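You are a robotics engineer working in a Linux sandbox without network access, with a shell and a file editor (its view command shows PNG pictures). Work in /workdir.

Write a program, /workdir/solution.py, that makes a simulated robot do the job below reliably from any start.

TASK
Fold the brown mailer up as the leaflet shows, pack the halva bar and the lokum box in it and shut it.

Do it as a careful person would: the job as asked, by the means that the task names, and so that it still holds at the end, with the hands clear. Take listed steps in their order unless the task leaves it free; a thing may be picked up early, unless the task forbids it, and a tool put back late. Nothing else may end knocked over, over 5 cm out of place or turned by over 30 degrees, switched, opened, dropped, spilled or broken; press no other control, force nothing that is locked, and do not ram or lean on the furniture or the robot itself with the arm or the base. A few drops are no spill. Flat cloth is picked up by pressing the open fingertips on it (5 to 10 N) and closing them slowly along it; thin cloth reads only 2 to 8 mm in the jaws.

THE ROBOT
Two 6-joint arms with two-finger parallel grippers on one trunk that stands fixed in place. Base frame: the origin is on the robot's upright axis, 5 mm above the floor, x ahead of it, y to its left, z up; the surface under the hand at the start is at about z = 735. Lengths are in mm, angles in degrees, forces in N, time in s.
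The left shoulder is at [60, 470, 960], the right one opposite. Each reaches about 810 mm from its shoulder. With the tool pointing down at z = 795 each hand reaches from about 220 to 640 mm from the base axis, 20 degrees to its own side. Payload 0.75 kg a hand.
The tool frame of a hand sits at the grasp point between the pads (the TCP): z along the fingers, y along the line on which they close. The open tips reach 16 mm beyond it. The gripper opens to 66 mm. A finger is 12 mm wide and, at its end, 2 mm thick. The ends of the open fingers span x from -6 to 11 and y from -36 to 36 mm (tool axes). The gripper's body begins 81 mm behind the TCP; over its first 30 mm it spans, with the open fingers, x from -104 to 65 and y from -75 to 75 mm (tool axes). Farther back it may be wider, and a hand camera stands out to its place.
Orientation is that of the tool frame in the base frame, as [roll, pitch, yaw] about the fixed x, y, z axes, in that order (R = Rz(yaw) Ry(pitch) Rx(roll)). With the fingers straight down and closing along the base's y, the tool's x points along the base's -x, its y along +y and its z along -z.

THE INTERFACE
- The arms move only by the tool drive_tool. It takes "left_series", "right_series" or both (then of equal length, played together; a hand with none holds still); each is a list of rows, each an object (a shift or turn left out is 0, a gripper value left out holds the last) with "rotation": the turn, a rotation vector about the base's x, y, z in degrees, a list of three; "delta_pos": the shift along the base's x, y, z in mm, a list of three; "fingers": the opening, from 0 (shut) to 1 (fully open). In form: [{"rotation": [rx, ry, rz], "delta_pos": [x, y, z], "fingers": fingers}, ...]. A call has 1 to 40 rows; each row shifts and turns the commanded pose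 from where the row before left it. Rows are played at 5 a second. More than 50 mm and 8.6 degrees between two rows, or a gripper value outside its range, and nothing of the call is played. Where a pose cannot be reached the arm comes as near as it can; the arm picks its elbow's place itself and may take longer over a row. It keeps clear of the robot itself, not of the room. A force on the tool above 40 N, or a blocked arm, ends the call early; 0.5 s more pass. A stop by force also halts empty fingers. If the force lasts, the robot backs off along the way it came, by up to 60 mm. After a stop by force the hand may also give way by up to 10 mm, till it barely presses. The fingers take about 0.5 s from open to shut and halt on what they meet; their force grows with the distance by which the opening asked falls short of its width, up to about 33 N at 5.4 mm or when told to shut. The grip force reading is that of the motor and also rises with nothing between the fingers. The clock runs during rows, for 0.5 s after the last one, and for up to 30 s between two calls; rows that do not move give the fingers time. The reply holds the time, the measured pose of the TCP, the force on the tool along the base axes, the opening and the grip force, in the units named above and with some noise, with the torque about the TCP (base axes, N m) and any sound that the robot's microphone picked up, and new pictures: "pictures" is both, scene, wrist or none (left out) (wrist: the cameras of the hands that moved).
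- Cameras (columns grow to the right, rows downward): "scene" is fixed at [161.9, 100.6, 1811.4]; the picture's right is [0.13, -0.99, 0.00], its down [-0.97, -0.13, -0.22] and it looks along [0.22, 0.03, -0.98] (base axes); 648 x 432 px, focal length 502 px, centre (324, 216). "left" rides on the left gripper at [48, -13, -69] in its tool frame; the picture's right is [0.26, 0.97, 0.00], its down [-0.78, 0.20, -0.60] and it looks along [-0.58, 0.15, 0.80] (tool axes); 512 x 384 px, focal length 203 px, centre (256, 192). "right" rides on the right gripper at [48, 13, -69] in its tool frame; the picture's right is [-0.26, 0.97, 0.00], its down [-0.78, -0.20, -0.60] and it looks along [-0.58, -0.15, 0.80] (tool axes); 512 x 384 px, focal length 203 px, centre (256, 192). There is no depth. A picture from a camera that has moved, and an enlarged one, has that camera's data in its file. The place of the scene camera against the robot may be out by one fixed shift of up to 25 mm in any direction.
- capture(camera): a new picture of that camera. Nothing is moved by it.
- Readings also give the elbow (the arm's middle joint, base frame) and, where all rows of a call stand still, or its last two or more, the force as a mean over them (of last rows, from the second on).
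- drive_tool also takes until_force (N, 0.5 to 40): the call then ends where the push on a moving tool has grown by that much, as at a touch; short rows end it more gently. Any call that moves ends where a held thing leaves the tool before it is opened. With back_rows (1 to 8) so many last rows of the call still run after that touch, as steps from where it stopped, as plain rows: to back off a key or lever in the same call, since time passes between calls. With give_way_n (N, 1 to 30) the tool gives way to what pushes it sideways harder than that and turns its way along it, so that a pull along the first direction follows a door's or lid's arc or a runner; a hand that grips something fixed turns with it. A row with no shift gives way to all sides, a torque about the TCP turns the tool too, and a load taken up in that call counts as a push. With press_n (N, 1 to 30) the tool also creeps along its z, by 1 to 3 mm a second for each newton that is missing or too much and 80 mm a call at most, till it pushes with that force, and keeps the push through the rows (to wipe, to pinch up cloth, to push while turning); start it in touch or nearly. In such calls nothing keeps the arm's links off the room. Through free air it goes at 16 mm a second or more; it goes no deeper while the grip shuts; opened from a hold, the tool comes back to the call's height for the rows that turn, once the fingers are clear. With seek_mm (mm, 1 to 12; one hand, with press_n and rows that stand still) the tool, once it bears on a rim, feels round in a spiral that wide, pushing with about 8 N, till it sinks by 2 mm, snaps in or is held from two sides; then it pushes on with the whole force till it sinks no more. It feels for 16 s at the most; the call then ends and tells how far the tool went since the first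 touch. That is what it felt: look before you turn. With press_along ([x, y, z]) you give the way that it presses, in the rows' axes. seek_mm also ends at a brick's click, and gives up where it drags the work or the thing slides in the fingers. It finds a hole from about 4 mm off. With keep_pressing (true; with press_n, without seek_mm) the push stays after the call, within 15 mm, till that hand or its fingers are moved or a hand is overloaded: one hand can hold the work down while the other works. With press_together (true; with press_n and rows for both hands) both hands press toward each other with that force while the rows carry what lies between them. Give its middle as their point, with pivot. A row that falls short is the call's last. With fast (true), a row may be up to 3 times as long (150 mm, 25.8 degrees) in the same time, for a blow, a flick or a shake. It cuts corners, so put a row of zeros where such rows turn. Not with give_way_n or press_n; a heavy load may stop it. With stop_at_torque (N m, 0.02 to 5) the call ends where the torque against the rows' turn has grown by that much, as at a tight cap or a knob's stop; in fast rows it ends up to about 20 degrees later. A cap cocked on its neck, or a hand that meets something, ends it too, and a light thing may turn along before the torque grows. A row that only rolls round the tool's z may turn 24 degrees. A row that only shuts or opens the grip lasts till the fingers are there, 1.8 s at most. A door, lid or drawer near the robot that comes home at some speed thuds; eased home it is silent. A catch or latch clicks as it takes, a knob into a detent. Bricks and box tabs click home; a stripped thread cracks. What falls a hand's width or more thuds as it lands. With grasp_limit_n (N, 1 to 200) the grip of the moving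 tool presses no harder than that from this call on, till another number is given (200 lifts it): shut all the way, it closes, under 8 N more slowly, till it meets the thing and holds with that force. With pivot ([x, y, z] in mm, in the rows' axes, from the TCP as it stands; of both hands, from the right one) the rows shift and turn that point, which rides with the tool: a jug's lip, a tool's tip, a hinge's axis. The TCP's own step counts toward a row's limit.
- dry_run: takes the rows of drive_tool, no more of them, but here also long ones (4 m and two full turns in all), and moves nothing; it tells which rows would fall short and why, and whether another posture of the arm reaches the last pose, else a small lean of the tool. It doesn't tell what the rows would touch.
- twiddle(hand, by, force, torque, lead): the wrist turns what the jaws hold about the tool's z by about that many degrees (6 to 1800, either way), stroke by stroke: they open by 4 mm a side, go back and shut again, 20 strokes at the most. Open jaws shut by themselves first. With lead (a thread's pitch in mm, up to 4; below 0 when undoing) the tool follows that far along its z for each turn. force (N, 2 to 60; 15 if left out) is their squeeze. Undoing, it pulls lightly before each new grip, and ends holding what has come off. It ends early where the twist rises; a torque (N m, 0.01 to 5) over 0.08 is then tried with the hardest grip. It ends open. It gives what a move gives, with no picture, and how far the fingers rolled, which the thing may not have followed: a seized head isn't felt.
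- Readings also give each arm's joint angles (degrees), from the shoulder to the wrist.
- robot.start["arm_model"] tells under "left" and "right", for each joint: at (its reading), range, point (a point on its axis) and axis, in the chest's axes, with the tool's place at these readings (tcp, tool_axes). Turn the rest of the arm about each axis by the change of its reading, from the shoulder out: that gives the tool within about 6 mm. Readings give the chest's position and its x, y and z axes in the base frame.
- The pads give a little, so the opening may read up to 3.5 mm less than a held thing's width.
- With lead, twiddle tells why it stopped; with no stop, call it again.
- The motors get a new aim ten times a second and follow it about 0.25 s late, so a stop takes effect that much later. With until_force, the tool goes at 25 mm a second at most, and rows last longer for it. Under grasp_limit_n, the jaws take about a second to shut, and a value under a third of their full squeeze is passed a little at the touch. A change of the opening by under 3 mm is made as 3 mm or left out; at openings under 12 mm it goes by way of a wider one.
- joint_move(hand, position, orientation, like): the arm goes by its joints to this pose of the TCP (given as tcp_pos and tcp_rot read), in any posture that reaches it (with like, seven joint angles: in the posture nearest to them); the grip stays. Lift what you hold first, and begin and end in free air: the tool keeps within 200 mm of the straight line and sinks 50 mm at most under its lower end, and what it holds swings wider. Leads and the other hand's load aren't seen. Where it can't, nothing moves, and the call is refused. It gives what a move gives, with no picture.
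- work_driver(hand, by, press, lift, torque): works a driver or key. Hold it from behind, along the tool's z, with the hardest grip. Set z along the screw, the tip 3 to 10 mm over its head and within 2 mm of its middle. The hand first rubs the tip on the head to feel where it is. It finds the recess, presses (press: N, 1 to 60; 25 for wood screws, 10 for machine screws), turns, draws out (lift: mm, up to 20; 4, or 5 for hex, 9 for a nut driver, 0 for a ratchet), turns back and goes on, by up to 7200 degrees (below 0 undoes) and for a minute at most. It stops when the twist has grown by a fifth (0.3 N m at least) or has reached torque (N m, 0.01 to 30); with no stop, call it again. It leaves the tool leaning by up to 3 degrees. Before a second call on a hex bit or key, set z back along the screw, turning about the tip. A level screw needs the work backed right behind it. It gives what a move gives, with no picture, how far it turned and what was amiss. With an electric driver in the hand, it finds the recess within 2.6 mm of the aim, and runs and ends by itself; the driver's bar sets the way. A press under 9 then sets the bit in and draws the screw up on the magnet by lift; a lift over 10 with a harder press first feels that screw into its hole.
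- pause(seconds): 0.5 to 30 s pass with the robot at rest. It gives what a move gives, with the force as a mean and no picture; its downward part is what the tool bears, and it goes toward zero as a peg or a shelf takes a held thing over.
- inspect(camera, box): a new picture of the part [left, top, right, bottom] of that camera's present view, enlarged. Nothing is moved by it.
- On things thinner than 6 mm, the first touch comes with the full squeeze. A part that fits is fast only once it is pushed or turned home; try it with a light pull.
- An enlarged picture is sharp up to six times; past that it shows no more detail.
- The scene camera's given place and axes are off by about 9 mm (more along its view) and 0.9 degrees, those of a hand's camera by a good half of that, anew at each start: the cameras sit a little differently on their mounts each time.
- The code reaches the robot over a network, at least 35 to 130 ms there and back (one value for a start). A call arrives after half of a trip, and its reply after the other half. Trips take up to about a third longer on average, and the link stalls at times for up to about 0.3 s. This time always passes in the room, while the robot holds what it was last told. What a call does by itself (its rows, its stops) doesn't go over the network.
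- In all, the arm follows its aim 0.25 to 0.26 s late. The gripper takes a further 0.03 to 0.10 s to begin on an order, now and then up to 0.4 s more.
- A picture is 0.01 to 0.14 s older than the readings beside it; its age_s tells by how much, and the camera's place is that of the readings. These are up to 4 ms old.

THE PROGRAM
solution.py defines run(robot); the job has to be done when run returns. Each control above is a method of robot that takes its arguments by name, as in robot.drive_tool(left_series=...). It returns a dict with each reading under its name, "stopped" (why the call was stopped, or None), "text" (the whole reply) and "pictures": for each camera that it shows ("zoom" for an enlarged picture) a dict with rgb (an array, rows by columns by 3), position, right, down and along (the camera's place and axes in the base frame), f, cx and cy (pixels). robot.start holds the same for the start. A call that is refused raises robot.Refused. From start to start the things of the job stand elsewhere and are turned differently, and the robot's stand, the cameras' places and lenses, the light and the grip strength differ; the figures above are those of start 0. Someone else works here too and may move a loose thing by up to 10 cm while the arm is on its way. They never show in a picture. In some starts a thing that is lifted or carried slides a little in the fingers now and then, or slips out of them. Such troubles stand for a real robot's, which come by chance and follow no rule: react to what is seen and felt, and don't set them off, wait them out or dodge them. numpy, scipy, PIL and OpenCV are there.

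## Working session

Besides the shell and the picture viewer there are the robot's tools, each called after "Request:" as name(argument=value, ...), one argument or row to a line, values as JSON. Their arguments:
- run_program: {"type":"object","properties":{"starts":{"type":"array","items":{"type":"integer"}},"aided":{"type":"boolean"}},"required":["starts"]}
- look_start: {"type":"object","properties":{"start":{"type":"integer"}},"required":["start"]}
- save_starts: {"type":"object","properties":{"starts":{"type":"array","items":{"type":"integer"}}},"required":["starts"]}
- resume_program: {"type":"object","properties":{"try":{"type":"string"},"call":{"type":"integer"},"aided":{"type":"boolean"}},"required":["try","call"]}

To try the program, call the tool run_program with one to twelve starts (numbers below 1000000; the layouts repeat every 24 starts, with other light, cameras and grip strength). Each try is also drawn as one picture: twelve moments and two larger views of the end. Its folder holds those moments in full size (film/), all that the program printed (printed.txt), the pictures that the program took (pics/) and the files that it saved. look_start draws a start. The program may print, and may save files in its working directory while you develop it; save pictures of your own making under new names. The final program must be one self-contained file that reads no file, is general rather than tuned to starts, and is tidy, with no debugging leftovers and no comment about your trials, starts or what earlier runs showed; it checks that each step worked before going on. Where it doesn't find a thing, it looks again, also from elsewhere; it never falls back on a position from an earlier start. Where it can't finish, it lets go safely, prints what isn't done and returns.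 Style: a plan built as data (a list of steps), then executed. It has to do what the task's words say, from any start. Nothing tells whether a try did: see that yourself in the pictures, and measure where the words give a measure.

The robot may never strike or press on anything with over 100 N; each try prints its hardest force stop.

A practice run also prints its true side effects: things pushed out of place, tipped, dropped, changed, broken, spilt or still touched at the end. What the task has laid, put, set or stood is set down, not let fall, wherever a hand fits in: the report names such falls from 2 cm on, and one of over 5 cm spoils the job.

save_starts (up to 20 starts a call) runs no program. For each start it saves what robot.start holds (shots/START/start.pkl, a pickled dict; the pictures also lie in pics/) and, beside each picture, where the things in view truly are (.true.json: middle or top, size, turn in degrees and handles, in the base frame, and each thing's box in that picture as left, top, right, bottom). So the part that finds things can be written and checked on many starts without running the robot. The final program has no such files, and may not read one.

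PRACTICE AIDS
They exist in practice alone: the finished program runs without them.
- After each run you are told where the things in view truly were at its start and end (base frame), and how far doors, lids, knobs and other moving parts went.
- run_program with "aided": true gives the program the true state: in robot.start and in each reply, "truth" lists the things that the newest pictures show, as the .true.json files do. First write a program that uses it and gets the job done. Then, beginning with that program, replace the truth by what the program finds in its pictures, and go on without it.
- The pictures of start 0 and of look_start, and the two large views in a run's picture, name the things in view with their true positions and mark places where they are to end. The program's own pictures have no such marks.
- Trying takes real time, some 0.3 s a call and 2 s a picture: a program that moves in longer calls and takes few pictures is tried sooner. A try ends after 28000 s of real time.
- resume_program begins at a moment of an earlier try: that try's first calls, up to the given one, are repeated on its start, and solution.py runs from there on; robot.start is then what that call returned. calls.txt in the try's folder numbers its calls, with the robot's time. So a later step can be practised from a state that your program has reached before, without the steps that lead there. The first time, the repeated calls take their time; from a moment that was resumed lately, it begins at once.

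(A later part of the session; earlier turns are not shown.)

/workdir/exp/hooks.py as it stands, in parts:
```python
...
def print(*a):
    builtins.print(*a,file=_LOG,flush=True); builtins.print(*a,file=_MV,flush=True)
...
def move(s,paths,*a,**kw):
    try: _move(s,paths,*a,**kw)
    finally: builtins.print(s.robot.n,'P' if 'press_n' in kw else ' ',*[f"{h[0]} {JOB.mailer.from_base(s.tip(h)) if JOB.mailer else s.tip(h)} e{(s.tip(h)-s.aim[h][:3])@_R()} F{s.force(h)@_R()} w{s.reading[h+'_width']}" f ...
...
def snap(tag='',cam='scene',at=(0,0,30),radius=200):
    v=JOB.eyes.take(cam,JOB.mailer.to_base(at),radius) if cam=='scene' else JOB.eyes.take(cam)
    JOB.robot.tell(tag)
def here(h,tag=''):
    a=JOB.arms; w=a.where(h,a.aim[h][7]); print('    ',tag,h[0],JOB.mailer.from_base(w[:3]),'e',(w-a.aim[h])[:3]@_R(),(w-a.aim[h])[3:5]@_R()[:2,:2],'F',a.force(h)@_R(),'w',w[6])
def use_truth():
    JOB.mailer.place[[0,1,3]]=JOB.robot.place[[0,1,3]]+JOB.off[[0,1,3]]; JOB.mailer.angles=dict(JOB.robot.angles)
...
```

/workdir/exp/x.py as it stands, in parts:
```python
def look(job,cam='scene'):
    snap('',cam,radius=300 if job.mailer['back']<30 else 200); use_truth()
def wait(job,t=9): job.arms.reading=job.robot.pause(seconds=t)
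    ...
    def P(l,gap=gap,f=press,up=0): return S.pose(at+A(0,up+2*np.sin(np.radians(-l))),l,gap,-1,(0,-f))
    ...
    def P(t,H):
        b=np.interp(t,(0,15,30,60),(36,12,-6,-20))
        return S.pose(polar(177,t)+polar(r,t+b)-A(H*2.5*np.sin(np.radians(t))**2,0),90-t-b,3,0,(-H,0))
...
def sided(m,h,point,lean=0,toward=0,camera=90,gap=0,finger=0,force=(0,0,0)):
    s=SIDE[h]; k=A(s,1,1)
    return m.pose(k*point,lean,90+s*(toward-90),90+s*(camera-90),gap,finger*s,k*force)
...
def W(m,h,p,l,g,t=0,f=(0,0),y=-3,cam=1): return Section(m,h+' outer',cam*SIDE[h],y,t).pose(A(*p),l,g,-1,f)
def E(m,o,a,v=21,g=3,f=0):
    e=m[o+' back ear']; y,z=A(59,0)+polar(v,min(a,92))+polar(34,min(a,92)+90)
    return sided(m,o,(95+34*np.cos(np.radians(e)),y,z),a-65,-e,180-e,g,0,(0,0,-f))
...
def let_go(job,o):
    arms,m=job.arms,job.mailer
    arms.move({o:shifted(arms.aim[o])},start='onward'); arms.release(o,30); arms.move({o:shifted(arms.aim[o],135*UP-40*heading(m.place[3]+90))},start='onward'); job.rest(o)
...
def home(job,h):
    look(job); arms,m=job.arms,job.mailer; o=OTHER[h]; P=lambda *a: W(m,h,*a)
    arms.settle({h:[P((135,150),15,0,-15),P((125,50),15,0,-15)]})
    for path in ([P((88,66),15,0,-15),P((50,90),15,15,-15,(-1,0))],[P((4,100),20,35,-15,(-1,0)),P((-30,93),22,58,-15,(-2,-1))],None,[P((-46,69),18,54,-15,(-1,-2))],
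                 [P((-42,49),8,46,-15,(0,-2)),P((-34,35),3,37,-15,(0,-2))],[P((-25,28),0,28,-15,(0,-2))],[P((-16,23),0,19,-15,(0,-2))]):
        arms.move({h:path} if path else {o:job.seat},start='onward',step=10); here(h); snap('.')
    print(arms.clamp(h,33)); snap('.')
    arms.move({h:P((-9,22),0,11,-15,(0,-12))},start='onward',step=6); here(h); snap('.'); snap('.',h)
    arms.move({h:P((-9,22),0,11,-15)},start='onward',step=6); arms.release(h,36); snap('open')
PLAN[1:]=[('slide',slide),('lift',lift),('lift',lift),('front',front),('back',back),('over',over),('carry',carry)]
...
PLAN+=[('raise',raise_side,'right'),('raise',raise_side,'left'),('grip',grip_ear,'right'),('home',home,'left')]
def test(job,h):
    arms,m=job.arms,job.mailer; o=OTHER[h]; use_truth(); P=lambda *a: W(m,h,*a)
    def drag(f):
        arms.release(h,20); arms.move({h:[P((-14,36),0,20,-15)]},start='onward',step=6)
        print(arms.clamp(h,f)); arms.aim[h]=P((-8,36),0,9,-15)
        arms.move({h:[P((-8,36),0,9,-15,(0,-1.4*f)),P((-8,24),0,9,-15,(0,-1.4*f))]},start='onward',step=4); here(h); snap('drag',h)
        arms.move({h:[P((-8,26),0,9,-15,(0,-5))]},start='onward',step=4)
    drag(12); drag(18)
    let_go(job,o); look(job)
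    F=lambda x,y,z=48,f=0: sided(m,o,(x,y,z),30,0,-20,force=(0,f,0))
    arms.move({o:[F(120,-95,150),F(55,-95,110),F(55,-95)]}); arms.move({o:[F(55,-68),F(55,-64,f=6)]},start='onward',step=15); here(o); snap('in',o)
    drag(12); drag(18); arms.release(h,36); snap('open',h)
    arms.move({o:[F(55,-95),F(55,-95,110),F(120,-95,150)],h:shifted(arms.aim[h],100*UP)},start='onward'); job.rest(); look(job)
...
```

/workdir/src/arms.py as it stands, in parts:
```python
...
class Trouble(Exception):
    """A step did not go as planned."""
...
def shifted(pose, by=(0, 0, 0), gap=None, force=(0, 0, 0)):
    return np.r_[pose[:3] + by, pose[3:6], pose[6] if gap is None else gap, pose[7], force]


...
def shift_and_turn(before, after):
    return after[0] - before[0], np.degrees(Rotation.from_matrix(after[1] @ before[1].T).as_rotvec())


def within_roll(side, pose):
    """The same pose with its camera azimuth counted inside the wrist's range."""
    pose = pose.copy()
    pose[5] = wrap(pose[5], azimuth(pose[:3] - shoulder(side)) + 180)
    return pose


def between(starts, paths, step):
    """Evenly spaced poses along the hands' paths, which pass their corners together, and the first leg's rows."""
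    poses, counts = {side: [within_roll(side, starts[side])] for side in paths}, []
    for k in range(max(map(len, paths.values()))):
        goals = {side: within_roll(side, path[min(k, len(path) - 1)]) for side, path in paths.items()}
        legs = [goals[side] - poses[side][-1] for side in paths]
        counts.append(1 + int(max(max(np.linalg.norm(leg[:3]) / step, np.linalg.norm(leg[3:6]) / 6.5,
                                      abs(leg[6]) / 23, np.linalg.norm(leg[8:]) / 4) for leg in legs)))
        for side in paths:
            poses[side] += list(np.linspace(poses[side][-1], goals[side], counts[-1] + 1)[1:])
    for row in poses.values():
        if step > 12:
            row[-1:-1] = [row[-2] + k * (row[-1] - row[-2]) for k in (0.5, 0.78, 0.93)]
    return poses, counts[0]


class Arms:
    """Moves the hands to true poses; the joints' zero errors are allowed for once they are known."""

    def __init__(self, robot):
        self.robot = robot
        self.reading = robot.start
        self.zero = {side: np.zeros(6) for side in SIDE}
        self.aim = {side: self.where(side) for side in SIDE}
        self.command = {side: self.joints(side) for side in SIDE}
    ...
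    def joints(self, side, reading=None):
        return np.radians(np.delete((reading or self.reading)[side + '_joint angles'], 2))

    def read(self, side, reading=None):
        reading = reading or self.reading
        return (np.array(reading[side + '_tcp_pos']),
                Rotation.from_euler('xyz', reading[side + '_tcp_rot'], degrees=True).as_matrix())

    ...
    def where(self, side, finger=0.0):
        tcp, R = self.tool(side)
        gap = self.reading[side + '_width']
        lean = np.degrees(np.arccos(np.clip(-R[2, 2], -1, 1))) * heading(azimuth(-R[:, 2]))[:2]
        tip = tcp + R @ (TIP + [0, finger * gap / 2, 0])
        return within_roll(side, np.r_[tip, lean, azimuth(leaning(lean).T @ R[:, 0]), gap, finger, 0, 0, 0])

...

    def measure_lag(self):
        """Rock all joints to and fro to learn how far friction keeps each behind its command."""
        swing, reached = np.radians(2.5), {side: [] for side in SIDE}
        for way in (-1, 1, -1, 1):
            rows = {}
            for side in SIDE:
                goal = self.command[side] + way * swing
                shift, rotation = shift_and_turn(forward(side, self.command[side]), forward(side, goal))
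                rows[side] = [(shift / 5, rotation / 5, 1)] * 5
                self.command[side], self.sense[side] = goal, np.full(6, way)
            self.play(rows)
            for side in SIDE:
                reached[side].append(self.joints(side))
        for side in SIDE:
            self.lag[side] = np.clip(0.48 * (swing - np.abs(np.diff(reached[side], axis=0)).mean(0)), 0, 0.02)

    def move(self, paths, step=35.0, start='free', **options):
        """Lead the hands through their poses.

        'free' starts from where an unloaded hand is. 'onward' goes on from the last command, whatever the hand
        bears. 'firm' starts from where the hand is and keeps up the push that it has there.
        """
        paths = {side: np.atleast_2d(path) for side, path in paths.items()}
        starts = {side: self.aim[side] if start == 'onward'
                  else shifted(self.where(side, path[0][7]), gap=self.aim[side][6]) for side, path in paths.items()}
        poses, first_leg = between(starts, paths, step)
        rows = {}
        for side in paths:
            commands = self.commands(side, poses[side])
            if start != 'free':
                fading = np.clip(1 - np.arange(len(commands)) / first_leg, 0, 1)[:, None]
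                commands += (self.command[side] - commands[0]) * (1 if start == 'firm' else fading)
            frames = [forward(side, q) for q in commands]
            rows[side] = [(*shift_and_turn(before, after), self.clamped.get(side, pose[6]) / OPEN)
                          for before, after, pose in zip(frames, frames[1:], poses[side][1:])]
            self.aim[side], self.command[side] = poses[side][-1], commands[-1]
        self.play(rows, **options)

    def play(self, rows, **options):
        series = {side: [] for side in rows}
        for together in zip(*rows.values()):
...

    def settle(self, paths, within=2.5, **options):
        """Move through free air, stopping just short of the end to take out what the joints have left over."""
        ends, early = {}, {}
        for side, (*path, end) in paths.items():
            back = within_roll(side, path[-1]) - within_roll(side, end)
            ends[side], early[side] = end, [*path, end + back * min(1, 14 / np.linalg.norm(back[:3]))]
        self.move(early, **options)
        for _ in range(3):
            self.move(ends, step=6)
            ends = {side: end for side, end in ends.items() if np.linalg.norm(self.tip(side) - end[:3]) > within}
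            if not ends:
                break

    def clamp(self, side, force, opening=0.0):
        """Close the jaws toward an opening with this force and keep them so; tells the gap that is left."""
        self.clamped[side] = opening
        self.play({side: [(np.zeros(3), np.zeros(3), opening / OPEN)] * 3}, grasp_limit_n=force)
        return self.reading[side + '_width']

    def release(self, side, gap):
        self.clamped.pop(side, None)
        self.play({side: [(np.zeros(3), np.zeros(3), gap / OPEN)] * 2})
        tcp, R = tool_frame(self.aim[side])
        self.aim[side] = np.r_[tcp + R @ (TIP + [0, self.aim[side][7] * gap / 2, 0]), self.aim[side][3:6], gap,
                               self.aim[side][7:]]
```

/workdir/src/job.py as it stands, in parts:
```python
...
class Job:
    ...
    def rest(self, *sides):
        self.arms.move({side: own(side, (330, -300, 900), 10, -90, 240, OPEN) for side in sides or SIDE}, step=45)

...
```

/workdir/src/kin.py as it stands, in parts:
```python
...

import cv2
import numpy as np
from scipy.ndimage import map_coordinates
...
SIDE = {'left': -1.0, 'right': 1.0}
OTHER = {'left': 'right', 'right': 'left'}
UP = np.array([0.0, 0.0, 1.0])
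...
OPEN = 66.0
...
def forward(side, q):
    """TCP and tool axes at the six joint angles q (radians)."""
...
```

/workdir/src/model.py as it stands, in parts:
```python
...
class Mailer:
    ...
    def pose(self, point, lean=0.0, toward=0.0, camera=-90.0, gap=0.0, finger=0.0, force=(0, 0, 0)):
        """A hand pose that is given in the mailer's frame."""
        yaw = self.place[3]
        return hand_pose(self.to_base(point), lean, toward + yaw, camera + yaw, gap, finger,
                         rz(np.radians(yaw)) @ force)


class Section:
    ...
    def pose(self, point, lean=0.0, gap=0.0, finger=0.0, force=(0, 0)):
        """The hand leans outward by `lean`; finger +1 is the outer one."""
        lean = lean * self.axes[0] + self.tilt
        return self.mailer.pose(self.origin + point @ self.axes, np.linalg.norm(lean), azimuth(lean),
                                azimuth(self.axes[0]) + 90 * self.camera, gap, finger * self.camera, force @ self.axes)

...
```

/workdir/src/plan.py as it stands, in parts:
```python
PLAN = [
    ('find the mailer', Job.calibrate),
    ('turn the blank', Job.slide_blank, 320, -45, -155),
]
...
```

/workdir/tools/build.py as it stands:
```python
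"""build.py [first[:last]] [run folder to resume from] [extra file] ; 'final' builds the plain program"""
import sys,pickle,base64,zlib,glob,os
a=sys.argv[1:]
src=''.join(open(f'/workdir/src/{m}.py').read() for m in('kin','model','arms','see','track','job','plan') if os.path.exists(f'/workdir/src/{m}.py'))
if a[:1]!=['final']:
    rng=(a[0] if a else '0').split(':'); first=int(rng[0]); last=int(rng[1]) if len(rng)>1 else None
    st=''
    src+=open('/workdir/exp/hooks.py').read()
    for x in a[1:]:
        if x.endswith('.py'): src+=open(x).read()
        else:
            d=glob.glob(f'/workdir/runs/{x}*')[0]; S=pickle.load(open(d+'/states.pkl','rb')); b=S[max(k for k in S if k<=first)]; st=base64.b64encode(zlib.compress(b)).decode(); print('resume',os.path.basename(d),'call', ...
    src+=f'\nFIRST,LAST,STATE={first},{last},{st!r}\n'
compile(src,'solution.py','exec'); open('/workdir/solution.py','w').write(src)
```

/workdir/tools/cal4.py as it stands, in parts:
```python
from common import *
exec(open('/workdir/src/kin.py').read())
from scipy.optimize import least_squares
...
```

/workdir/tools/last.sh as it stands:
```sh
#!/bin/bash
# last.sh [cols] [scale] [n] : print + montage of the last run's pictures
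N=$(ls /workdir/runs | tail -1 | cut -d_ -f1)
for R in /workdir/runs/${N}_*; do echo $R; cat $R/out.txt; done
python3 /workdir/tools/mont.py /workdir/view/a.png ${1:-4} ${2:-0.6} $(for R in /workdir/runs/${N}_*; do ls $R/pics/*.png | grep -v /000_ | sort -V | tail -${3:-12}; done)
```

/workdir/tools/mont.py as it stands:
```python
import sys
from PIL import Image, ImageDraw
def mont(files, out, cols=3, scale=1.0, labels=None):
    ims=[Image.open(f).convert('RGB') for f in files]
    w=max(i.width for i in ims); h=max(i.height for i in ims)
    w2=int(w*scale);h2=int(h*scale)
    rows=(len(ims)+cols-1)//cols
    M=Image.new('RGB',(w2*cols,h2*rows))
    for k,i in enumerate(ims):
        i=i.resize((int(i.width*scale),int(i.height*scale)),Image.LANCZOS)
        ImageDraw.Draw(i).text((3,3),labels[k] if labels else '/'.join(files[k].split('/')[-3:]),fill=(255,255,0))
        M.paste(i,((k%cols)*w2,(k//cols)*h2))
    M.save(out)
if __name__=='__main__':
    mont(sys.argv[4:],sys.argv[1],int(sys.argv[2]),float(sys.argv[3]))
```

View /workdir/view/a.png

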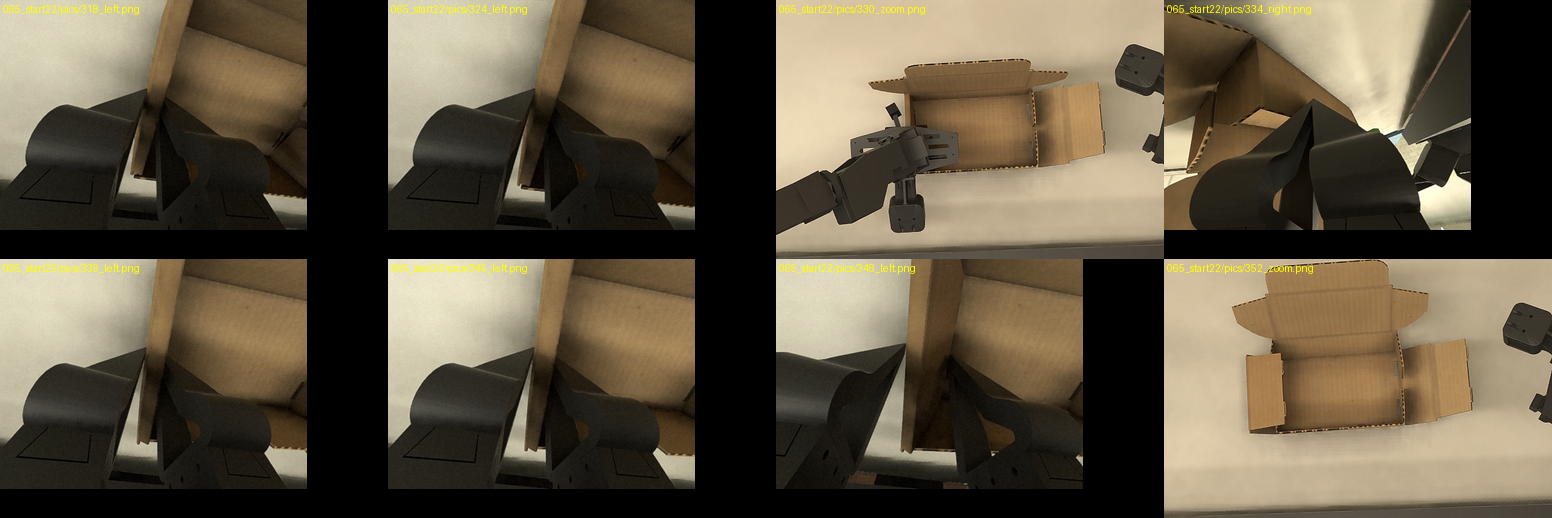

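```bash
cd /workdir && python3 - <<'E'
s=open('exp/x.py').read()
s=s[:s.index('def test(')]+'''def test(job,h):
    arms,m=job.arms,job.mailer; o=OTHER[h]; use_truth(); P=lambda *a: W(m,h,*a)
    arms.move({o:E(m,o,88,f=6)},start='onward',step=6)
    print(arms.clamp(h,18)); arms.aim[h]=P((-8,22),0,9,-15); arms.move({h:P((-8,22),0,9,-15,(0,-10))},start='onward')
    let_go(job,o); look(job)
    F=lambda x,y,z=48,f=0: sided(m,o,(x,y,z),30,0,-20,force=(0,f,0))
    arms.move({o:[F(120,-95,150),F(40,-95,110),F(40,-95)]}); arms.move({o:[F(40,-68),F(40,-64,f=5)]},start='onward',step=15); here(o); snap('in',o)
    arms.clamp(h,33)
    arms.move({o:[F(40,-95),F(40,-95,110),F(120,-95,150)]},start='onward'); snap('out',o); job.rest(o)
PLAN+=[('test',test,'left'),('home',home,'right')]
'''
open('exp/x.py','w').write(s)
E
python3 tools/build.py 14 064 exp/x.py
```

```text
resume 064_start22 call 257
```

Request:
resume_program(
  try="064_start22",
  call=257,
  aided=true,
)

```text
start 22: the program ran to its end; ended at 598 s after 25 calls; force stops 0; side effects: sweet box right inner is still touched; sweet box left side is still touched; sweet box left inner is still touched; picture: runs/066_start22/film.png
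truly, at the start (base frame, mm): brown mailer middle [330.0, -123.0, 743.0], turned -112.0 degrees; halva bar middle [325.0, 365.0, 750.0], turned 23.0 degrees; brown mailer inside top [333.0, -125.0, 744.0], turned -112.0 degrees; lokum box middle [337.0, -503.0, 751.0], turned -94.0 degrees; brown mailer left outer wall middle [378.0, -4.0, 743.0], turned to -0.0 degrees (shut 90.0, open 0.0); brown mailer left wall top middle [391.0, 28.0, 743.0], turned to 0.0 degrees (shut 90.0, open 0.0); brown mailer left front ear middle [294.0, 22.0, 743.0], turned to -0.0 degrees (shut 90.0, open 0.0); brown mailer left inner wall middle [404.0, 59.0, 743.0], turned to 0.0 degrees (shut 90.0, open 0.0); brown mailer right lid wing middle [453.0, -292.0, 743.0], turned to 0.0 degrees (shut 90.0, open 0.0); brown mailer right back ear middle [365.0, -269.0, 743.0], turned to 0.0 degrees (shut 90.0, open 0.0); brown mailer left back ear middle [457.0, -44.0, 743.0], turned to 0.0 degrees (shut 90.0, open 0.0); brown mailer right outer wall middle [281.0, -242.0, 743.0], turned to -0.0 degrees (shut 90.0, open 0.0); brown mailer right wall top middle [268.0, -274.0, 743.0], turned to 0.0 degrees (shut 90.0, open 0.0); brown mailer lid middle [494.0, -190.0, 743.0], turned to -0.0 degrees (shut 90.0, open 0.0); brown mailer front wall middle [247.0, -89.0, 743.0], turned to 0.0 degrees (shut 90.0, open 0.0); brown mailer back wall middle [413.0, -157.0, 743.0], turned to -0.0 degrees (shut 90.0, open 0.0)
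truly, at the end (base frame, mm): brown mailer middle [393.0, -133.0, 743.0], turned -86.0 degrees; halva bar middle [325.0, 365.0, 750.0], turned 23.0 degrees; brown mailer inside top [397.0, -132.0, 744.0], turned -86.0 degrees; lokum box middle [337.0, -503.0, 751.0], turned -94.0 degrees; brown mailer left outer wall middle [387.0, -35.0, 773.0], turned to 90.3 degrees (shut 90.0, open 0.0); brown mailer left inner wall middle [387.0, -41.0, 776.0], turned to 111.2 degrees (shut 90.0, open 0.0); brown mailer left wall top middle [387.0, -38.0, 805.0], turned to 68.9 degrees (shut 90.0, open 0.0); brown mailer left back ear middle [422.0, -35.0, 774.0], turned to 89.9 degrees (shut 90.0, open 0.0); brown mailer right inner wall middle [397.0, -195.0, 809.0], turned to 10.3 degrees (shut 90.0, open 0.0); brown mailer front wall middle [334.0, -136.0, 773.0], turned to 90.5 degrees (shut 90.0, open 0.0); brown mailer right wall top middle [399.0, -228.0, 805.0], turned to 73.1 degrees (shut 90.0, open 0.0); brown mailer lid middle [460.0, -128.0, 861.0], turned to 0.9 degrees (shut 90.0, open 0.0); brown mailer right front ear middle [367.0, -230.0, 772.0], turned to 89.5 degrees (shut 90.0, open 0.0); brown mailer right outer wall middle [399.0, -231.0, 773.0], turned to 89.7 degrees (shut 90.0, open 0.0); brown mailer back wall middle [454.0, -129.0, 773.0], turned to 85.5 degrees (shut 90.0, open 0.0); brown mailer left lid wing middle [454.0, -19.0, 862.0], turned to -0.9 degrees (shut 90.0, open 0.0)
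truly, parts that move: brown mailer left outer wall turns from 90 (shut) to 0 (open) degrees: -0 at the start, -0 to 90.3 on the way, 90.3 at the end; brown mailer left wall top turns from 90 (shut) to 0 (open) degrees: 0 at the start, 0 to 68.9 on the way, 68.9 at the end; brown mailer left front ear turns from 90 (shut) to 0 (open) degrees: -0 at the start, -0 to -0 on the way, -0 at the end; brown mailer left inner wall turns from 90 (shut) to 0 (open) degrees: 0 at the start, 0 to 113.6 on the way, 111.2 at the end; brown mailer right lid wing turns from 90 (shut) to 0 (open) degrees: 0 at the start, 0 to 0.4 on the way, 0.4 at the end; brown mailer right back ear turns from 90 (shut) to 0 (open) degrees: 0 at the start, 0 to 90.1 on the way, 89.5 at the end; brown mailer left back ear turns from 90 (shut) to 0 (open) degrees: 0 at the start, 0 to 89.9 on the way, 89.9 at the end; brown mailer right outer wall turns from 90 (shut) to 0 (open) degrees: -0 at the start, -0 to 90.4 on the way, 89.7 at the end
```

```bash
cd /workdir && bash tools/last.sh 4 0.6 8
```

```text
/workdir/runs/066_start22
== 14 test (call 258, 555.4 s)
8.5
266   TRUE  [358. -45. 743. -89.]  front=85 back=88 flap=-3? LfEa=90? LbEa=90? LOu=90 LTo=67 LIn=113 RfEa=88 RbEa=85 ROu=41? RTo=4
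      r [ 40.6 -60.8  49.7] e [0.6 3.2 1.7] [ 0.3 -0.5] F [ 4.2 -8.4  2.6] w 0.0
269   TRUE in [361. -44. 743. -87.]  front=91 back=88
272   TRUE out [361. -44. 743. -87.]  front=91 back=88
== 15 home (call 273, 582.9 s)
274   TRUE  [361. -44. 743. -87.]  front=91 back=88 LfEa=90? LbEa=90? LOu=90 LTo=67 LIn=113 RfEa=88 RbEa=85 ROu=41? RTo=4
      r [147.4  -4.9  89.1] e [-0.8 -1.9 -0.9] [0.2 0.1] F [ 2.9  0.1 -4.3] w 14.8
278   TRUE . [361. -44. 743. -87.]  front=91 back=87 RbEa=87 ROu=68 RIn=2
      r [70.7 -4.  91.4] e [ 2.5 -1.  -1.6] [-0.2  0. ] F [ 7.7 -5.7  3.6] w 57.5
280   TRUE . [361. -43. 744. -87.] tilt1 front=91 back=87 RfEa=90 RbEa=90 ROu=90 RTo=36 RIn=12
   ! 281 ['left hand out of reach, approached as far as the arm can: row 11 (row 11: the arm would meet the other arm; short by 5.0 mm and 0.0 degrees)']
FAILED Trouble('an arm could not reach its pose')
282   TRUE fail [ 393. -133.  743.  -86.]  front=90 back=86 LTo=69 LIn=111 RTo=73 RIn=10
end 282 598.3
```

```bash
cd /workdir && sed -i "s/arms.move({h:path} if path else {o:job.seat},start='onward',step=10); here(h)/arms.move({h:path} if path else {o:job.seat if h=='left' else arms.aim[o]},start='onward',step=10); here(h)/" exp/x.py && python3 tools/build.py 15 066 exp/x.py
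```

```text
resume 066_start22 call 273
```

Request:
resume_program(
  try="066_start22",
  call=273,
  aided=true,
)

```text
start 22: the program ran to its end; ended at 602 s after 16 calls; force stops 0; side effects: sweet box right side is still touched; sweet box right inner is still touched; sweet box left side is still touched; sweet box left inner is still touched; picture: runs/067_start22/film.png
truly, at the start (base frame, mm): brown mailer middle [330.0, -123.0, 743.0], turned -112.0 degrees; halva bar middle [325.0, 365.0, 750.0], turned 23.0 degrees; brown mailer inside top [333.0, -125.0, 744.0], turned -112.0 degrees; lokum box middle [337.0, -503.0, 751.0], turned -94.0 degrees; brown mailer left outer wall middle [378.0, -4.0, 743.0], turned to -0.0 degrees (shut 90.0, open 0.0); brown mailer left wall top middle [391.0, 28.0, 743.0], turned to 0.0 degrees (shut 90.0, open 0.0); brown mailer left front ear middle [294.0, 22.0, 743.0], turned to -0.0 degrees (shut 90.0, open 0.0); brown mailer left inner wall middle [404.0, 59.0, 743.0], turned to 0.0 degrees (shut 90.0, open 0.0); brown mailer right lid wing middle [453.0, -292.0, 743.0], turned to 0.0 degrees (shut 90.0, open 0.0); brown mailer right back ear middle [365.0, -269.0, 743.0], turned to 0.0 degrees (shut 90.0, open 0.0); brown mailer left back ear middle [457.0, -44.0, 743.0], turned to 0.0 degrees (shut 90.0, open 0.0); brown mailer right outer wall middle [281.0, -242.0, 743.0], turned to -0.0 degrees (shut 90.0, open 0.0); brown mailer right wall top middle [268.0, -274.0, 743.0], turned to 0.0 degrees (shut 90.0, open 0.0); brown mailer lid middle [494.0, -190.0, 743.0], turned to -0.0 degrees (shut 90.0, open 0.0); brown mailer front wall middle [247.0, -89.0, 743.0], turned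 to 0.0 degrees (shut 90.0, open 0.0); brown mailer back wall middle [413.0, -157.0, 743.0], turned to -0.0 degrees (shut 90.0, open 0.0)
truly, at the end (base frame, mm): brown mailer middle [361.0, -43.0, 743.0], turned -87.0 degrees; halva bar middle [325.0, 365.0, 750.0], turned 23.0 degrees; brown mailer inside top [365.0, -42.0, 744.0], turned -87.0 degrees; lokum box middle [337.0, -503.0, 751.0], turned -94.0 degrees; brown mailer left inner wall middle [357.0, 49.0, 776.0], turned to 112.4 degrees (shut 90.0, open 0.0); brown mailer left outer wall middle [356.0, 56.0, 773.0], turned to 90.3 degrees (shut 90.0, open 0.0); brown mailer right inner wall middle [364.0, -119.0, 776.0], turned to 52.0 degrees (shut 90.0, open 0.0); brown mailer right wall top middle [365.0, -137.0, 803.0], turned to 98.9 degrees (shut 90.0, open 0.0); brown mailer right outer wall middle [365.0, -141.0, 773.0], turned to 90.4 degrees (shut 90.0, open 0.0); brown mailer left wall top middle [357.0, 52.0, 805.0], turned to 67.5 degrees (shut 90.0, open 0.0); brown mailer right front ear middle [333.0, -139.0, 771.0], turned to 90.0 degrees (shut 90.0, open 0.0); brown mailer front wall middle [302.0, -45.0, 773.0], turned to 91.1 degrees (shut 90.0, open 0.0); brown mailer right lid wing middle [432.0, -149.0, 862.0], turned to 0.4 degrees (shut 90.0, open 0.0); brown mailer back wall middle [422.0, -40.0, 773.0], turned to 86.5 degrees (shut 90.0, open 0.0); brown mailer left lid wing middle [422.0, 70.0, 862.0], turned to -1.0 degrees (shut 90.0, open 0.0); brown mailer lid middle [427.0, -40.0, 861.0], turned to 0.2 degrees (shut 90.0, open 0.0)
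truly, parts that move: brown mailer left outer wall turns from 90 (shut) to 0 (open) degrees: -0 at the start, -0 to 90.3 on the way, 90.3 at the end; brown mailer left wall top turns from 90 (shut) to 0 (open) degrees: 0 at the start, 0 to 67.8 on the way, 67.5 at the end; brown mailer left front ear turns from 90 (shut) to 0 (open) degrees: -0 at the start, -0 to -0 on the way, -0 at the end; brown mailer left inner wall turns from 90 (shut) to 0 (open) degrees: 0 at the start, 0 to 113.6 on the way, 112.4 at the end; brown mailer right lid wing turns from 90 (shut) to 0 (open) degrees: 0 at the start, 0 to 0.4 on the way, 0.4 at the end; brown mailer right back ear turns from 90 (shut) to 0 (open) degrees: 0 at the start, 0 to 90.1 on the way, 90 at the end; brown mailer left back ear turns from 90 (shut) to 0 (open) degrees: 0 at the start, 0 to 0 on the way, 0 at the end; brown mailer right outer wall turns from 90 (shut) to 0 (open) degrees: -0 at the start, -0 to 90.4 on the way, 90.4 at the end
```

```bash
cd /workdir && bash tools/last.sh 4 0.6 8
```

```text
/workdir/runs/067_start22
== 15 home (call 274, 582.9 s)
275   TRUE  [361. -44. 743. -87.]  front=91 back=88 flap=-3? LfEa=90? LbEa=90? LOu=90 LTo=67 LIn=113 RfEa=88 RbEa=85 ROu=41? RTo=4
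      r [146.7  -6.2  88.8] e [-1.5 -3.2 -1.2] [-0.   0.3] F [ 1.4 -0.1 -6.7] w 14.7
279   TRUE . [361. -44. 743. -87.]  front=91 back=87 RbEa=87 ROu=68 RIn=2
      r [70.  -4.9 90.9] e [ 1.8 -1.9 -2.1] [-0.5  0.4] F [ 6.8 -4.5  4.1] w 57.3
281   TRUE . [361. -43. 744. -87.] tilt1 front=91 back=86 RfEa=90 RbEa=90 ROu=90 RTo=36 RIn=13
      r [69.4 -4.6 91.1] e [ 1.2 -1.6 -1.9] [-0.5  0.4] F [ 6.3 -4.5  3.1] w 57.5
283   TRUE . [361. -43. 744. -87.] tilt1 front=91 back=86
      r [53.8 -5.  68.1] e [ 1.6 -2.  -0.9] [-0.1  0.2] F [ 6.6 -3.8  3.7] w 54.3
285   TRUE . [361. -43. 743. -87.]  front=91 back=86 RTo=73
      r [61.5 -3.8 35.5] e [-2.7 -0.8  0.5] [0.3 0. ] F [ 6.  -2.3  4.5] w 37.3
287   TRUE . [361. -43. 743. -87.]  front=91 back=86 RTo=99 RIn=34
   ! 288 ['stopped in row 2 (right hand): the held thing left the tool; the commanded pose is now the measured one']
FAILED Trouble('stopped in row 2 (right hand): the held thing left the tool; the commanded pose is now the measured one')
289   TRUE fail [361. -43. 743. -87.]  front=91 back=86 RIn=52
end 289 601.4
```

```bash
cd /workdir && python3 - <<'E'
s=open('src/arms.py').read()
i=s.index("    def measure_lag"); j=s.index("    def settle")
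s=s[:i]+'''    def measure_lag(self):
        """Rock all joints to and fro to learn how far friction keeps each behind its command."""
        swing, reached = np.radians(2.5), {side: [] for side in SIDE}
        for way in (-1, 1, -1, 1):
            self.play({side: [np.r_[self.command[side] + way * swing * k / 5, OPEN] for k in range(1, 6)]
                       for side in SIDE})
            for side in SIDE:
                self.sense[side] = np.full(6, way)
                reached[side].append(self.joints(side))
        for side in SIDE:
            self.lag[side] = np.clip(0.48 * (swing - np.abs(np.diff(reached[side], axis=0)).mean(0)), 0, 0.02)

    def move(self, paths, step=35.0, start='free', **options):
        """Lead the hands through their poses.

        'free' starts from where an unloaded hand is. 'onward' goes on from the last command, whatever the hand bears.
        """
        paths = {side: np.atleast_2d(path) for side, path in paths.items()}
        starts = {side: self.aim[side] if start == 'onward'
                  else shifted(self.where(side, path[0][7]), gap=self.aim[side][6]) for side, path in paths.items()}
        rows = {}
        for side, poses in between(starts, paths, step).items():
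            commands = self.commands(side, poses)
            if start == 'free':
                self.command[side] = commands[0]
            rows[side] = [np.r_[q, self.clamped.get(side, pose[6])] for q, pose in zip(commands[1:], poses[1:])]
            self.aim[side] = poses[-1]
        self.play(rows, **options)

    def play(self, rows, **options):
        """Play rows of six joint commands and a jaw opening."""
        done, count = 0, max(map(len, rows.values()))
        while done < count:
            series, owners = {side: [] for side in rows}, []
            while done < count and len(owners) < 36:
                steps = {side: shift_and_turn(forward(side, self.command[side]), forward(side, rows[side][done]))
                         for side in rows}
                parts = 1 + int(max(max(np.linalg.norm(shift) / 49, np.linalg.norm(rotation) / 8.5)
                                    for shift, rotation in steps.values()))
                for side, (shift, rotation) in steps.items():
                    series[side] += parts * [{'delta_pos': (shift / parts).tolist(),
                                              'rotation': (rotation / parts).tolist(),
                                              'fingers': float(np.clip(rows[side][done][6] / OPEN, 0, 1))}]
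                    self.command[side] = rows[side][done][:6]
                done += 1
                owners += parts * [done]
            self.reading = self.robot.drive_tool(**{side + '_series': series[side] for side in rows}, **options)
            stop = self.reading['stopped'] or ''
            if stop or 'out of reach' in self.reading['text']:
                for side in rows:
                    self.command[side] = self.joints(side)
                brushed = re.search(r'row (\\d+) \\((\\w+) hand\\): the held thing left', stop)
                if brushed and brushed[2] not in self.clamped:
                    done = owners[min(int(brushed[1]), len(owners)) - 1]
                    continue
                for side in rows:
                    self.aim[side] = self.where(side, self.aim[side][7])
                raise Trouble(stop or 'an arm could not reach its pose')

'''+s[j:]
s=s.replace("self.play({side: [(np.zeros(3), np.zeros(3), opening / OPEN)] * 3}, grasp_limit_n=force)","self.play({side: [np.r_[self.command[side], opening]] * 3}, grasp_limit_n=force)")
s=s.replace("self.play({side: [(np.zeros(3), np.zeros(3), gap / OPEN)] * 2})","self.play({side: [np.r_[self.command[side], gap]] * 2})")
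i=s.index("def between"); j=s.index("class Arms")
s=s[:i]+'''def between(starts, paths, step):
    """Evenly spaced poses along the hands' paths, which pass their corners together."""
    poses = {side: [within_roll(side, starts[side])] for side in paths}
    for k in range(max(map(len, paths.values()))):
        goals = {side: within_roll(side, path[min(k, len(path) - 1)]) for side, path in paths.items()}
        legs = [goals[side] - poses[side][-1] for side in paths]
        count = 1 + int(max(max(np.linalg.norm(leg[:3]) / step, np.linalg.norm(leg[3:6]) / 6.5,
                                abs(leg[6]) / 23, np.linalg.norm(leg[8:]) / 4) for leg in legs))
        for side in paths:
            poses[side] += list(np.linspace(poses[side][-1], goals[side], count + 1)[1:])
    for row in poses.values():
        if step > 12:
            row[-1:-1] = [row[-2] + k * (row[-1] - row[-2]) for k in (0.5, 0.78, 0.93)]
    return poses


'''+s[j:]
open('src/arms.py','w').write(s)
s=open('src/kin.py').read().replace("import cv2\n","import re\n\nimport cv2\n",1); open('src/kin.py','w').write(s)
s=open('exp/x.py').read()
s+='''def free(job):
    arms,m=job.arms,job.mailer
    arms.move({'right':shifted(arms.aim['right'],120*UP),'left':shifted(arms.aim['left'])},start='onward'); job.rest('right'); look(job); arms.release('left',36); snap('open'); wait(job,10); snap('.')
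PLAN+=[('free',free)]
'''
open('exp/x.py','w').write(s)
E
python3 tools/build.py 15 066 exp/x.py
```

```text
resume 066_start22 call 273
```

Request:
resume_program(
  try="066_start22",
  call=273,
  aided=true,
)

```text
start 22: the program ran to its end; ended at 630 s after 33 calls; force stops 0; side effects: sweet box left inner is still touched; picture: runs/068_start22/film.png
truly, at the start (base frame, mm): brown mailer middle [330.0, -123.0, 743.0], turned -112.0 degrees; halva bar middle [325.0, 365.0, 750.0], turned 23.0 degrees; brown mailer inside top [333.0, -125.0, 744.0], turned -112.0 degrees; lokum box middle [337.0, -503.0, 751.0], turned -94.0 degrees; brown mailer left outer wall middle [378.0, -4.0, 743.0], turned to -0.0 degrees (shut 90.0, open 0.0); brown mailer left wall top middle [391.0, 28.0, 743.0], turned to 0.0 degrees (shut 90.0, open 0.0); brown mailer left front ear middle [294.0, 22.0, 743.0], turned to -0.0 degrees (shut 90.0, open 0.0); brown mailer left inner wall middle [404.0, 59.0, 743.0], turned to 0.0 degrees (shut 90.0, open 0.0); brown mailer right lid wing middle [453.0, -292.0, 743.0], turned to 0.0 degrees (shut 90.0, open 0.0); brown mailer right back ear middle [365.0, -269.0, 743.0], turned to 0.0 degrees (shut 90.0, open 0.0); brown mailer left back ear middle [457.0, -44.0, 743.0], turned to 0.0 degrees (shut 90.0, open 0.0); brown mailer right outer wall middle [281.0, -242.0, 743.0], turned to -0.0 degrees (shut 90.0, open 0.0); brown mailer right wall top middle [268.0, -274.0, 743.0], turned to 0.0 degrees (shut 90.0, open 0.0); brown mailer lid middle [494.0, -190.0, 743.0], turned to -0.0 degrees (shut 90.0, open 0.0); brown mailer front wall middle [247.0, -89.0, 743.0], turned to 0.0 degrees (shut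 90.0, open 0.0); brown mailer back wall middle [413.0, -157.0, 743.0], turned to -0.0 degrees (shut 90.0, open 0.0)
truly, at the end (base frame, mm): brown mailer middle [359.0, -35.0, 743.0], turned -89.0 degrees; halva bar middle [325.0, 365.0, 750.0], turned 23.0 degrees; brown mailer inside top [363.0, -35.0, 744.0], turned -89.0 degrees; lokum box middle [337.0, -503.0, 751.0], turned -94.0 degrees; brown mailer left inner wall middle [357.0, 45.0, 781.0], turned to 95.3 degrees (shut 90.0, open 0.0); brown mailer left outer wall middle [357.0, 64.0, 773.0], turned to 88.2 degrees (shut 90.0, open 0.0); brown mailer left wall top middle [357.0, 62.0, 806.0], turned to 57.0 degrees (shut 90.0, open 0.0); brown mailer left back ear middle [394.0, 61.0, 775.0], turned to 89.2 degrees (shut 90.0, open 0.0); brown mailer front wall middle [298.0, -37.0, 773.0], turned to 85.4 degrees (shut 90.0, open 0.0); brown mailer back wall middle [423.0, -34.0, 773.0], turned to 82.3 degrees (shut 90.0, open 0.0); brown mailer left lid wing middle [432.0, 76.0, 861.0], turned to -0.9 degrees (shut 90.0, open 0.0); brown mailer lid middle [434.0, -33.0, 860.0], turned to 0.3 degrees (shut 90.0, open 0.0); brown mailer right wall top middle [363.0, -171.0, 793.0], turned to 56.4 degrees (shut 90.0, open 0.0); brown mailer right front ear middle [327.0, -132.0, 774.0], turned to 87.9 degrees (shut 90.0, open 0.0); brown mailer right inner wall middle [362.0, -146.0, 815.0], turned to 35.8 degrees (shut 90.0, open 0.0); brown mailer right lid wing middle [437.0, -143.0, 861.0], turned to 0.4 degrees (shut 90.0, open 0.0)
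truly, parts that move: brown mailer left outer wall turns from 90 (shut) to 0 (open) degrees: -0 at the start, -0 to 90.3 on the way, 88.2 at the end; brown mailer left wall top turns from 90 (shut) to 0 (open) degrees: 0 at the start, 0 to 67.8 on the way, 57 at the end; brown mailer left front ear turns from 90 (shut) to 0 (open) degrees: -0 at the start, -0 to 89.8 on the way, 89.3 at the end; brown mailer left inner wall turns from 90 (shut) to 0 (open) degrees: 0 at the start, 0 to 112.7 on the way, 95.3 at the end; brown mailer right lid wing turns from 90 (shut) to 0 (open) degrees: 0 at the start, 0 to 0.4 on the way, 0.4 at the end; brown mailer right back ear turns from 90 (shut) to 0 (open) degrees: 0 at the start, 0 to 90.1 on the way, 85 at the end; brown mailer left back ear turns from 90 (shut) to 0 (open) degrees: 0 at the start, 0 to 89.2 on the way, 89.2 at the end; brown mailer right outer wall turns from 90 (shut) to 0 (open) degrees: -0 at the start, -0 to 90.4 on the way, 88.7 at the end
```

```bash
cd /workdir && bash tools/last.sh 4 0.6 8 | tail -22
```

```text
281   TRUE . [361. -43. 744. -87.] tilt1 front=91 back=86 RfEa=90 RbEa=90 ROu=90 RTo=36 RIn=13
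      r [69.4 -4.6 91.1] e [ 1.2 -1.6 -1.9] [-0.5  0.4] F [ 6.3 -4.5  3.1] w 57.5
283   TRUE . [361. -43. 744. -87.] tilt1 front=91 back=86
      r [53.9 -4.9 67.6] e [ 1.7 -1.9 -1.4] [-0.2  0.3] F [ 6.7 -3.8  3.7] w 54.2
285   TRUE . [361. -43. 743. -87.]  front=91 back=86 RTo=74
      r [61.5 -3.9 36.2] e [-2.7 -0.9  1.2] [0.5 0.1] F [ 6.3 -2.9  5.5] w 37.3
287   TRUE . [361. -43. 743. -87.]  front=91 back=86 RTo=99 RIn=33
      r [71.9 -3.6 29.8] e [-1.3 -0.6  1.8] [0.3 0.1] F [ 6.2 -3.4  5.5] w 26.3
289   TRUE . [361. -43. 743. -87.]  front=91 back=86 RIn=53
      r [76.8 -3.3 28.9] e [-5.4 -0.3  5.9] [ 0.7 -0.3] F [ 2.3 -4.  11.3] w 21.1
291   TRUE . [361. -42. 743. -87.]  front=91 back=86 RIn=61
20.2
293   TRUE . [361. -42. 743. -87.]  front=91 back=86
      r [78.5 -3.3 28.8] e [-10.7  -0.3   6.8] [ 1.  -0.4] F [-3.5 -0.3 20.7] w 19.6
295   TRUE . [361. -42. 743. -87.]  front=91 back=86 RTo=97 RIn=64
296   TRUE . [361. -42. 743. -87.]  front=91 back=86?
299   TRUE open [361. -42. 743. -87.]  front=91 back=86? ROu=89 RTo=94 RIn=57
== 16 free (call 299, 609.3 s)
302   TRUE  [360. -43. 743. -88.]  front=91 back=86 LfEa=90 LbEa=90? LOu=90 LTo=67 LIn=113 RfEa=88 RbEa=89? ROu=89? RTo=57 RIn=36
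304   TRUE open [359. -35. 743. -89.]  front=86 back=82 LOu=88 LTo=57 LIn=95
306   TRUE . [359. -35. 743. -89.]  front=85 back=82
end 306 629.4
```

View /workdir/view/a.png

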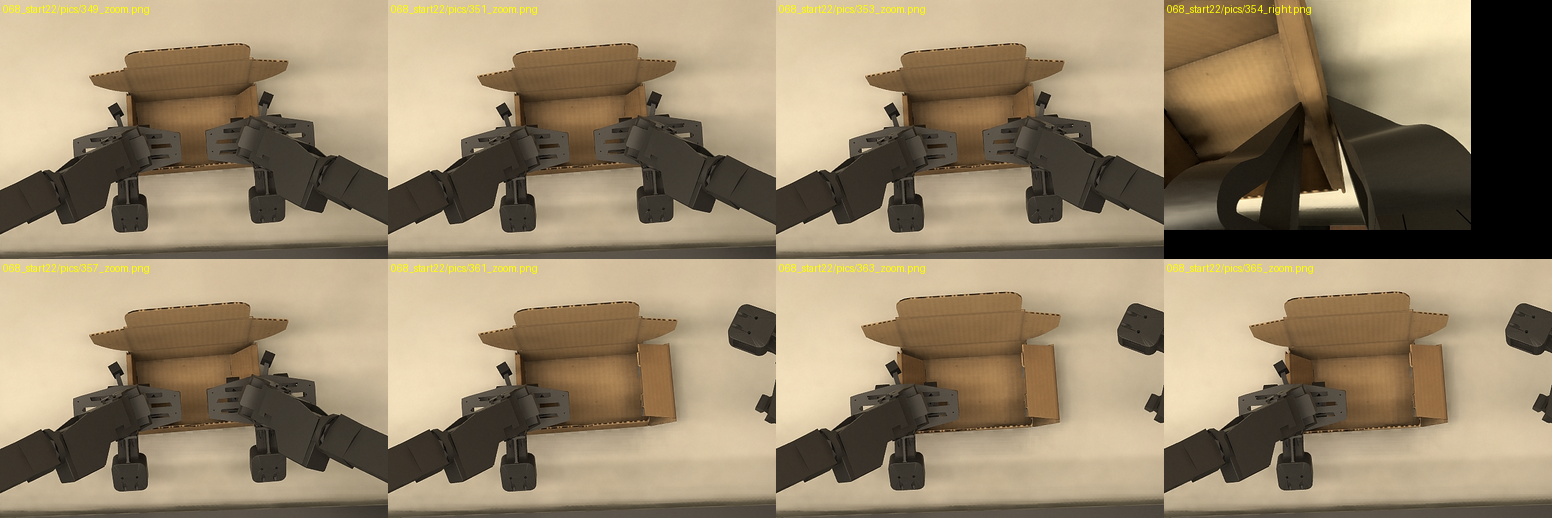

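```bash
cd /workdir
python3 - <<'E'
s=open('exp/x.py').read()
s=s.replace("[P((-42,49),8,46,-15,(0,-2)),P((-34,35),3,37,-15,(0,-2))],[P((-25,28),0,28,-15,(0,-2))],[P((-16,23),0,19,-15,(0,-2))]):","[P((-48,45),8,52,-15,(0,-2)),P((-42,25),3,45,-15,(0,-2))],[P((-33,16),0,36,-15,(0,-2)),P((-26,12),0,28,-15,(0,-1))]):")
s=s.replace("arms.move({h:P((-9,22),0,11,-15,(0,-12))},start='onward',step=6); here(h); snap('.'); snap('.',h)\n    arms.move({h:P((-9,22),0,11,-15)},start='onward',step=6);","here(h); arms.move({h:P((-9,14),0,11,-15,(0,2))},start='onward',step=6); here(h); snap('.'); snap('.',h)\n    arms.move({h:P((-9,13),0,11,-15)},start='onward',step=6);")
open('exp/x.py','w').write(s)
E
python3 tools/build.py 15 066 exp/x.py
```

```text
resume 066_start22 call 273
```

Request:
resume_program(
  try="066_start22",
  call=273,
  aided=true,
)

```text
start 22: the program ran to its end; ended at 628 s after 31 calls; force stops 0; side effects: sweet box left inner is still touched; picture: runs/069_start22/film.png
truly, at the start (base frame, mm): brown mailer middle [330.0, -123.0, 743.0], turned -112.0 degrees; halva bar middle [325.0, 365.0, 750.0], turned 23.0 degrees; brown mailer inside top [333.0, -125.0, 744.0], turned -112.0 degrees; lokum box middle [337.0, -503.0, 751.0], turned -94.0 degrees; brown mailer left outer wall middle [378.0, -4.0, 743.0], turned to -0.0 degrees (shut 90.0, open 0.0); brown mailer left wall top middle [391.0, 28.0, 743.0], turned to 0.0 degrees (shut 90.0, open 0.0); brown mailer left front ear middle [294.0, 22.0, 743.0], turned to -0.0 degrees (shut 90.0, open 0.0); brown mailer left inner wall middle [404.0, 59.0, 743.0], turned to 0.0 degrees (shut 90.0, open 0.0); brown mailer right lid wing middle [453.0, -292.0, 743.0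], turned to 0.0 degrees (shut 90.0, open 0.0); brown mailer right back ear middle [365.0, -269.0, 743.0], turned to 0.0 degrees (shut 90.0, open 0.0); brown mailer left back ear middle [457.0, -44.0, 743.0], turned to 0.0 degrees (shut 90.0, open 0.0); brown mailer right outer wall middle [281.0, -242.0, 743.0], turned to -0.0 degrees (shut 90.0, open 0.0); brown mailer right wall top middle [268.0, -274.0, 743.0], turned to 0.0 degrees (shut 90.0, open 0.0); brown mailer lid middle [494.0, -190.0, 743.0], turned to -0.0 degrees (shut 90.0, open 0.0); brown mailer front wall middle [247.0, -89.0, 743.0], turned to 0.0 degrees (shut 90.0, open 0.0); brown mailer back wall middle [413.0, -157.0, 743.0], turned to -0.0 degrees (shut 90.0, open 0.0)
truly, at the end (base frame, mm): brown mailer middle [360.0, -36.0, 743.0], turned -89.0 degrees; halva bar middle [325.0, 365.0, 750.0], turned 23.0 degrees; brown mailer inside top [364.0, -36.0, 744.0], turned -89.0 degrees; lokum box middle [337.0, -503.0, 751.0], turned -94.0 degrees; brown mailer left inner wall middle [358.0, 44.0, 781.0], turned to 95.6 degrees (shut 90.0, open 0.0); brown mailer left outer wall middle [357.0, 64.0, 773.0], turned to 88.0 degrees (shut 90.0, open 0.0); brown mailer left wall top middle [357.0, 62.0, 806.0], turned to 56.9 degrees (shut 90.0, open 0.0); brown mailer left back ear middle [394.0, 60.0, 775.0], turned to 89.2 degrees (shut 90.0, open 0.0); brown mailer front wall middle [301.0, -37.0, 773.0], turned to 90.6 degrees (shut 90.0, open 0.0); brown mailer back wall middle [423.0, -34.0, 773.0], turned to 83.0 degrees (shut 90.0, open 0.0); brown mailer left lid wing middle [431.0, 76.0, 861.0], turned to -0.9 degrees (shut 90.0, open 0.0); brown mailer lid middle [433.0, -34.0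, 860.0], turned to 0.4 degrees (shut 90.0, open 0.0); brown mailer right inner wall middle [362.0, -127.0, 776.0], turned to 108.1 degrees (shut 90.0, open 0.0); brown mailer right front ear middle [330.0, -132.0, 772.0], turned to 89.6 degrees (shut 90.0, open 0.0); brown mailer right wall top middle [362.0, -131.0, 805.0], turned to 69.6 degrees (shut 90.0, open 0.0); brown mailer right outer wall middle [362.0, -134.0, 773.0], turned to 89.8 degrees (shut 90.0, open 0.0)
truly, parts that move: brown mailer left outer wall turns from 90 (shut) to 0 (open) degrees: -0 at the start, -0 to 90.3 on the way, 88 at the end; brown mailer left wall top turns from 90 (shut) to 0 (open) degrees: 0 at the start, 0 to 67.7 on the way, 56.9 at the end; brown mailer left front ear turns from 90 (shut) to 0 (open) degrees: -0 at the start, -0 to 89.8 on the way, 89.4 at the end; brown mailer left inner wall turns from 90 (shut) to 0 (open) degrees: 0 at the start, 0 to 112.6 on the way, 95.6 at the end; brown mailer right lid wing turns from 90 (shut) to 0 (open) degrees: 0 at the start, 0 to 0.4 on the way, 0.4 at the end; brown mailer right back ear turns from 90 (shut) to 0 (open) degrees: 0 at the start, 0 to 90.1 on the way, 89.6 at the end; brown mailer left back ear turns from 90 (shut) to 0 (open) degrees: 0 at the start, 0 to 89.2 on the way, 89.2 at the end; brown mailer right outer wall turns from 90 (shut) to 0 (open) degrees: -0 at the start, -0 to 90.4 on the way, 89.8 at the end
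```

```bash
cd /workdir && bash tools/last.sh 4 0.6 8 | tail -20
```

```text
      r [70.2 -4.2 91.3] e [ 2.  -1.2 -1.7] [0.1 0. ] F [ 6.7 -5.2  3.1] w 57.5
283   TRUE . [361. -43. 744. -87.] tilt1 front=91 back=87
      r [54.8 -4.1 68.2] e [ 2.6 -1.1 -0.8] [0.1 0.2] F [ 6.7 -3.9  3.7] w 54.3
285   TRUE . [361. -43. 743. -87.]  front=91 back=86 RTo=73
      r [54.4 -4.8 25.3] e [-1.8 -1.8  0.3] [ 0.4 -0.1] F [ 4.6 -2.2  4.4] w 44.6
287   TRUE . [361. -43. 743. -87.]  front=91 back=86 RTo=99 RIn=37
      r [69.9 -3.  14.8] e [-2.3  0.   2.8] [ 0.5 -0. ] F [-1.   0.8  4.9] w 27.9
289   TRUE . [361. -42. 743. -87.]  front=91 back=86 RIn=60
21.1
291   TRUE . [361. -42. 743. -87.]  front=91 back=86 RTo=84 RIn=82
      r [76.3 -2.5 14.5] e [4.1 0.5 2.5] [ 0.2 -0.2] F [ 0.3 -1.7 12.4] w 21.1
      r [88.9 -2.1 15.2] e [-0.3  0.9  1.2] [ 0.6 -0.2] F [-7.5  4.3 -5.9] w 8.2
293   TRUE . [361. -42. 743. -87.]  front=91 back=86 RTo=70 RIn=110
294   TRUE . [361. -42. 743. -87.]  front=91 back=86?
297   TRUE open [361. -42. 743. -87.]  front=91 back=86?
== 16 free (call 297, 608.1 s)
300   TRUE  [361. -43. 743. -88.]  front=91 back=86 LfEa=90 LbEa=90? LOu=90 LTo=67 LIn=113 RfEa=90 RbEa=90? ROu=90? RTo=70 RIn=109
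302   TRUE open [360. -36. 743. -89.]  front=91 back=83 LOu=88 LTo=57 LIn=96
304   TRUE . [360. -36. 743. -89.]  front=91 back=83 RIn=108
end 304 627.6
```

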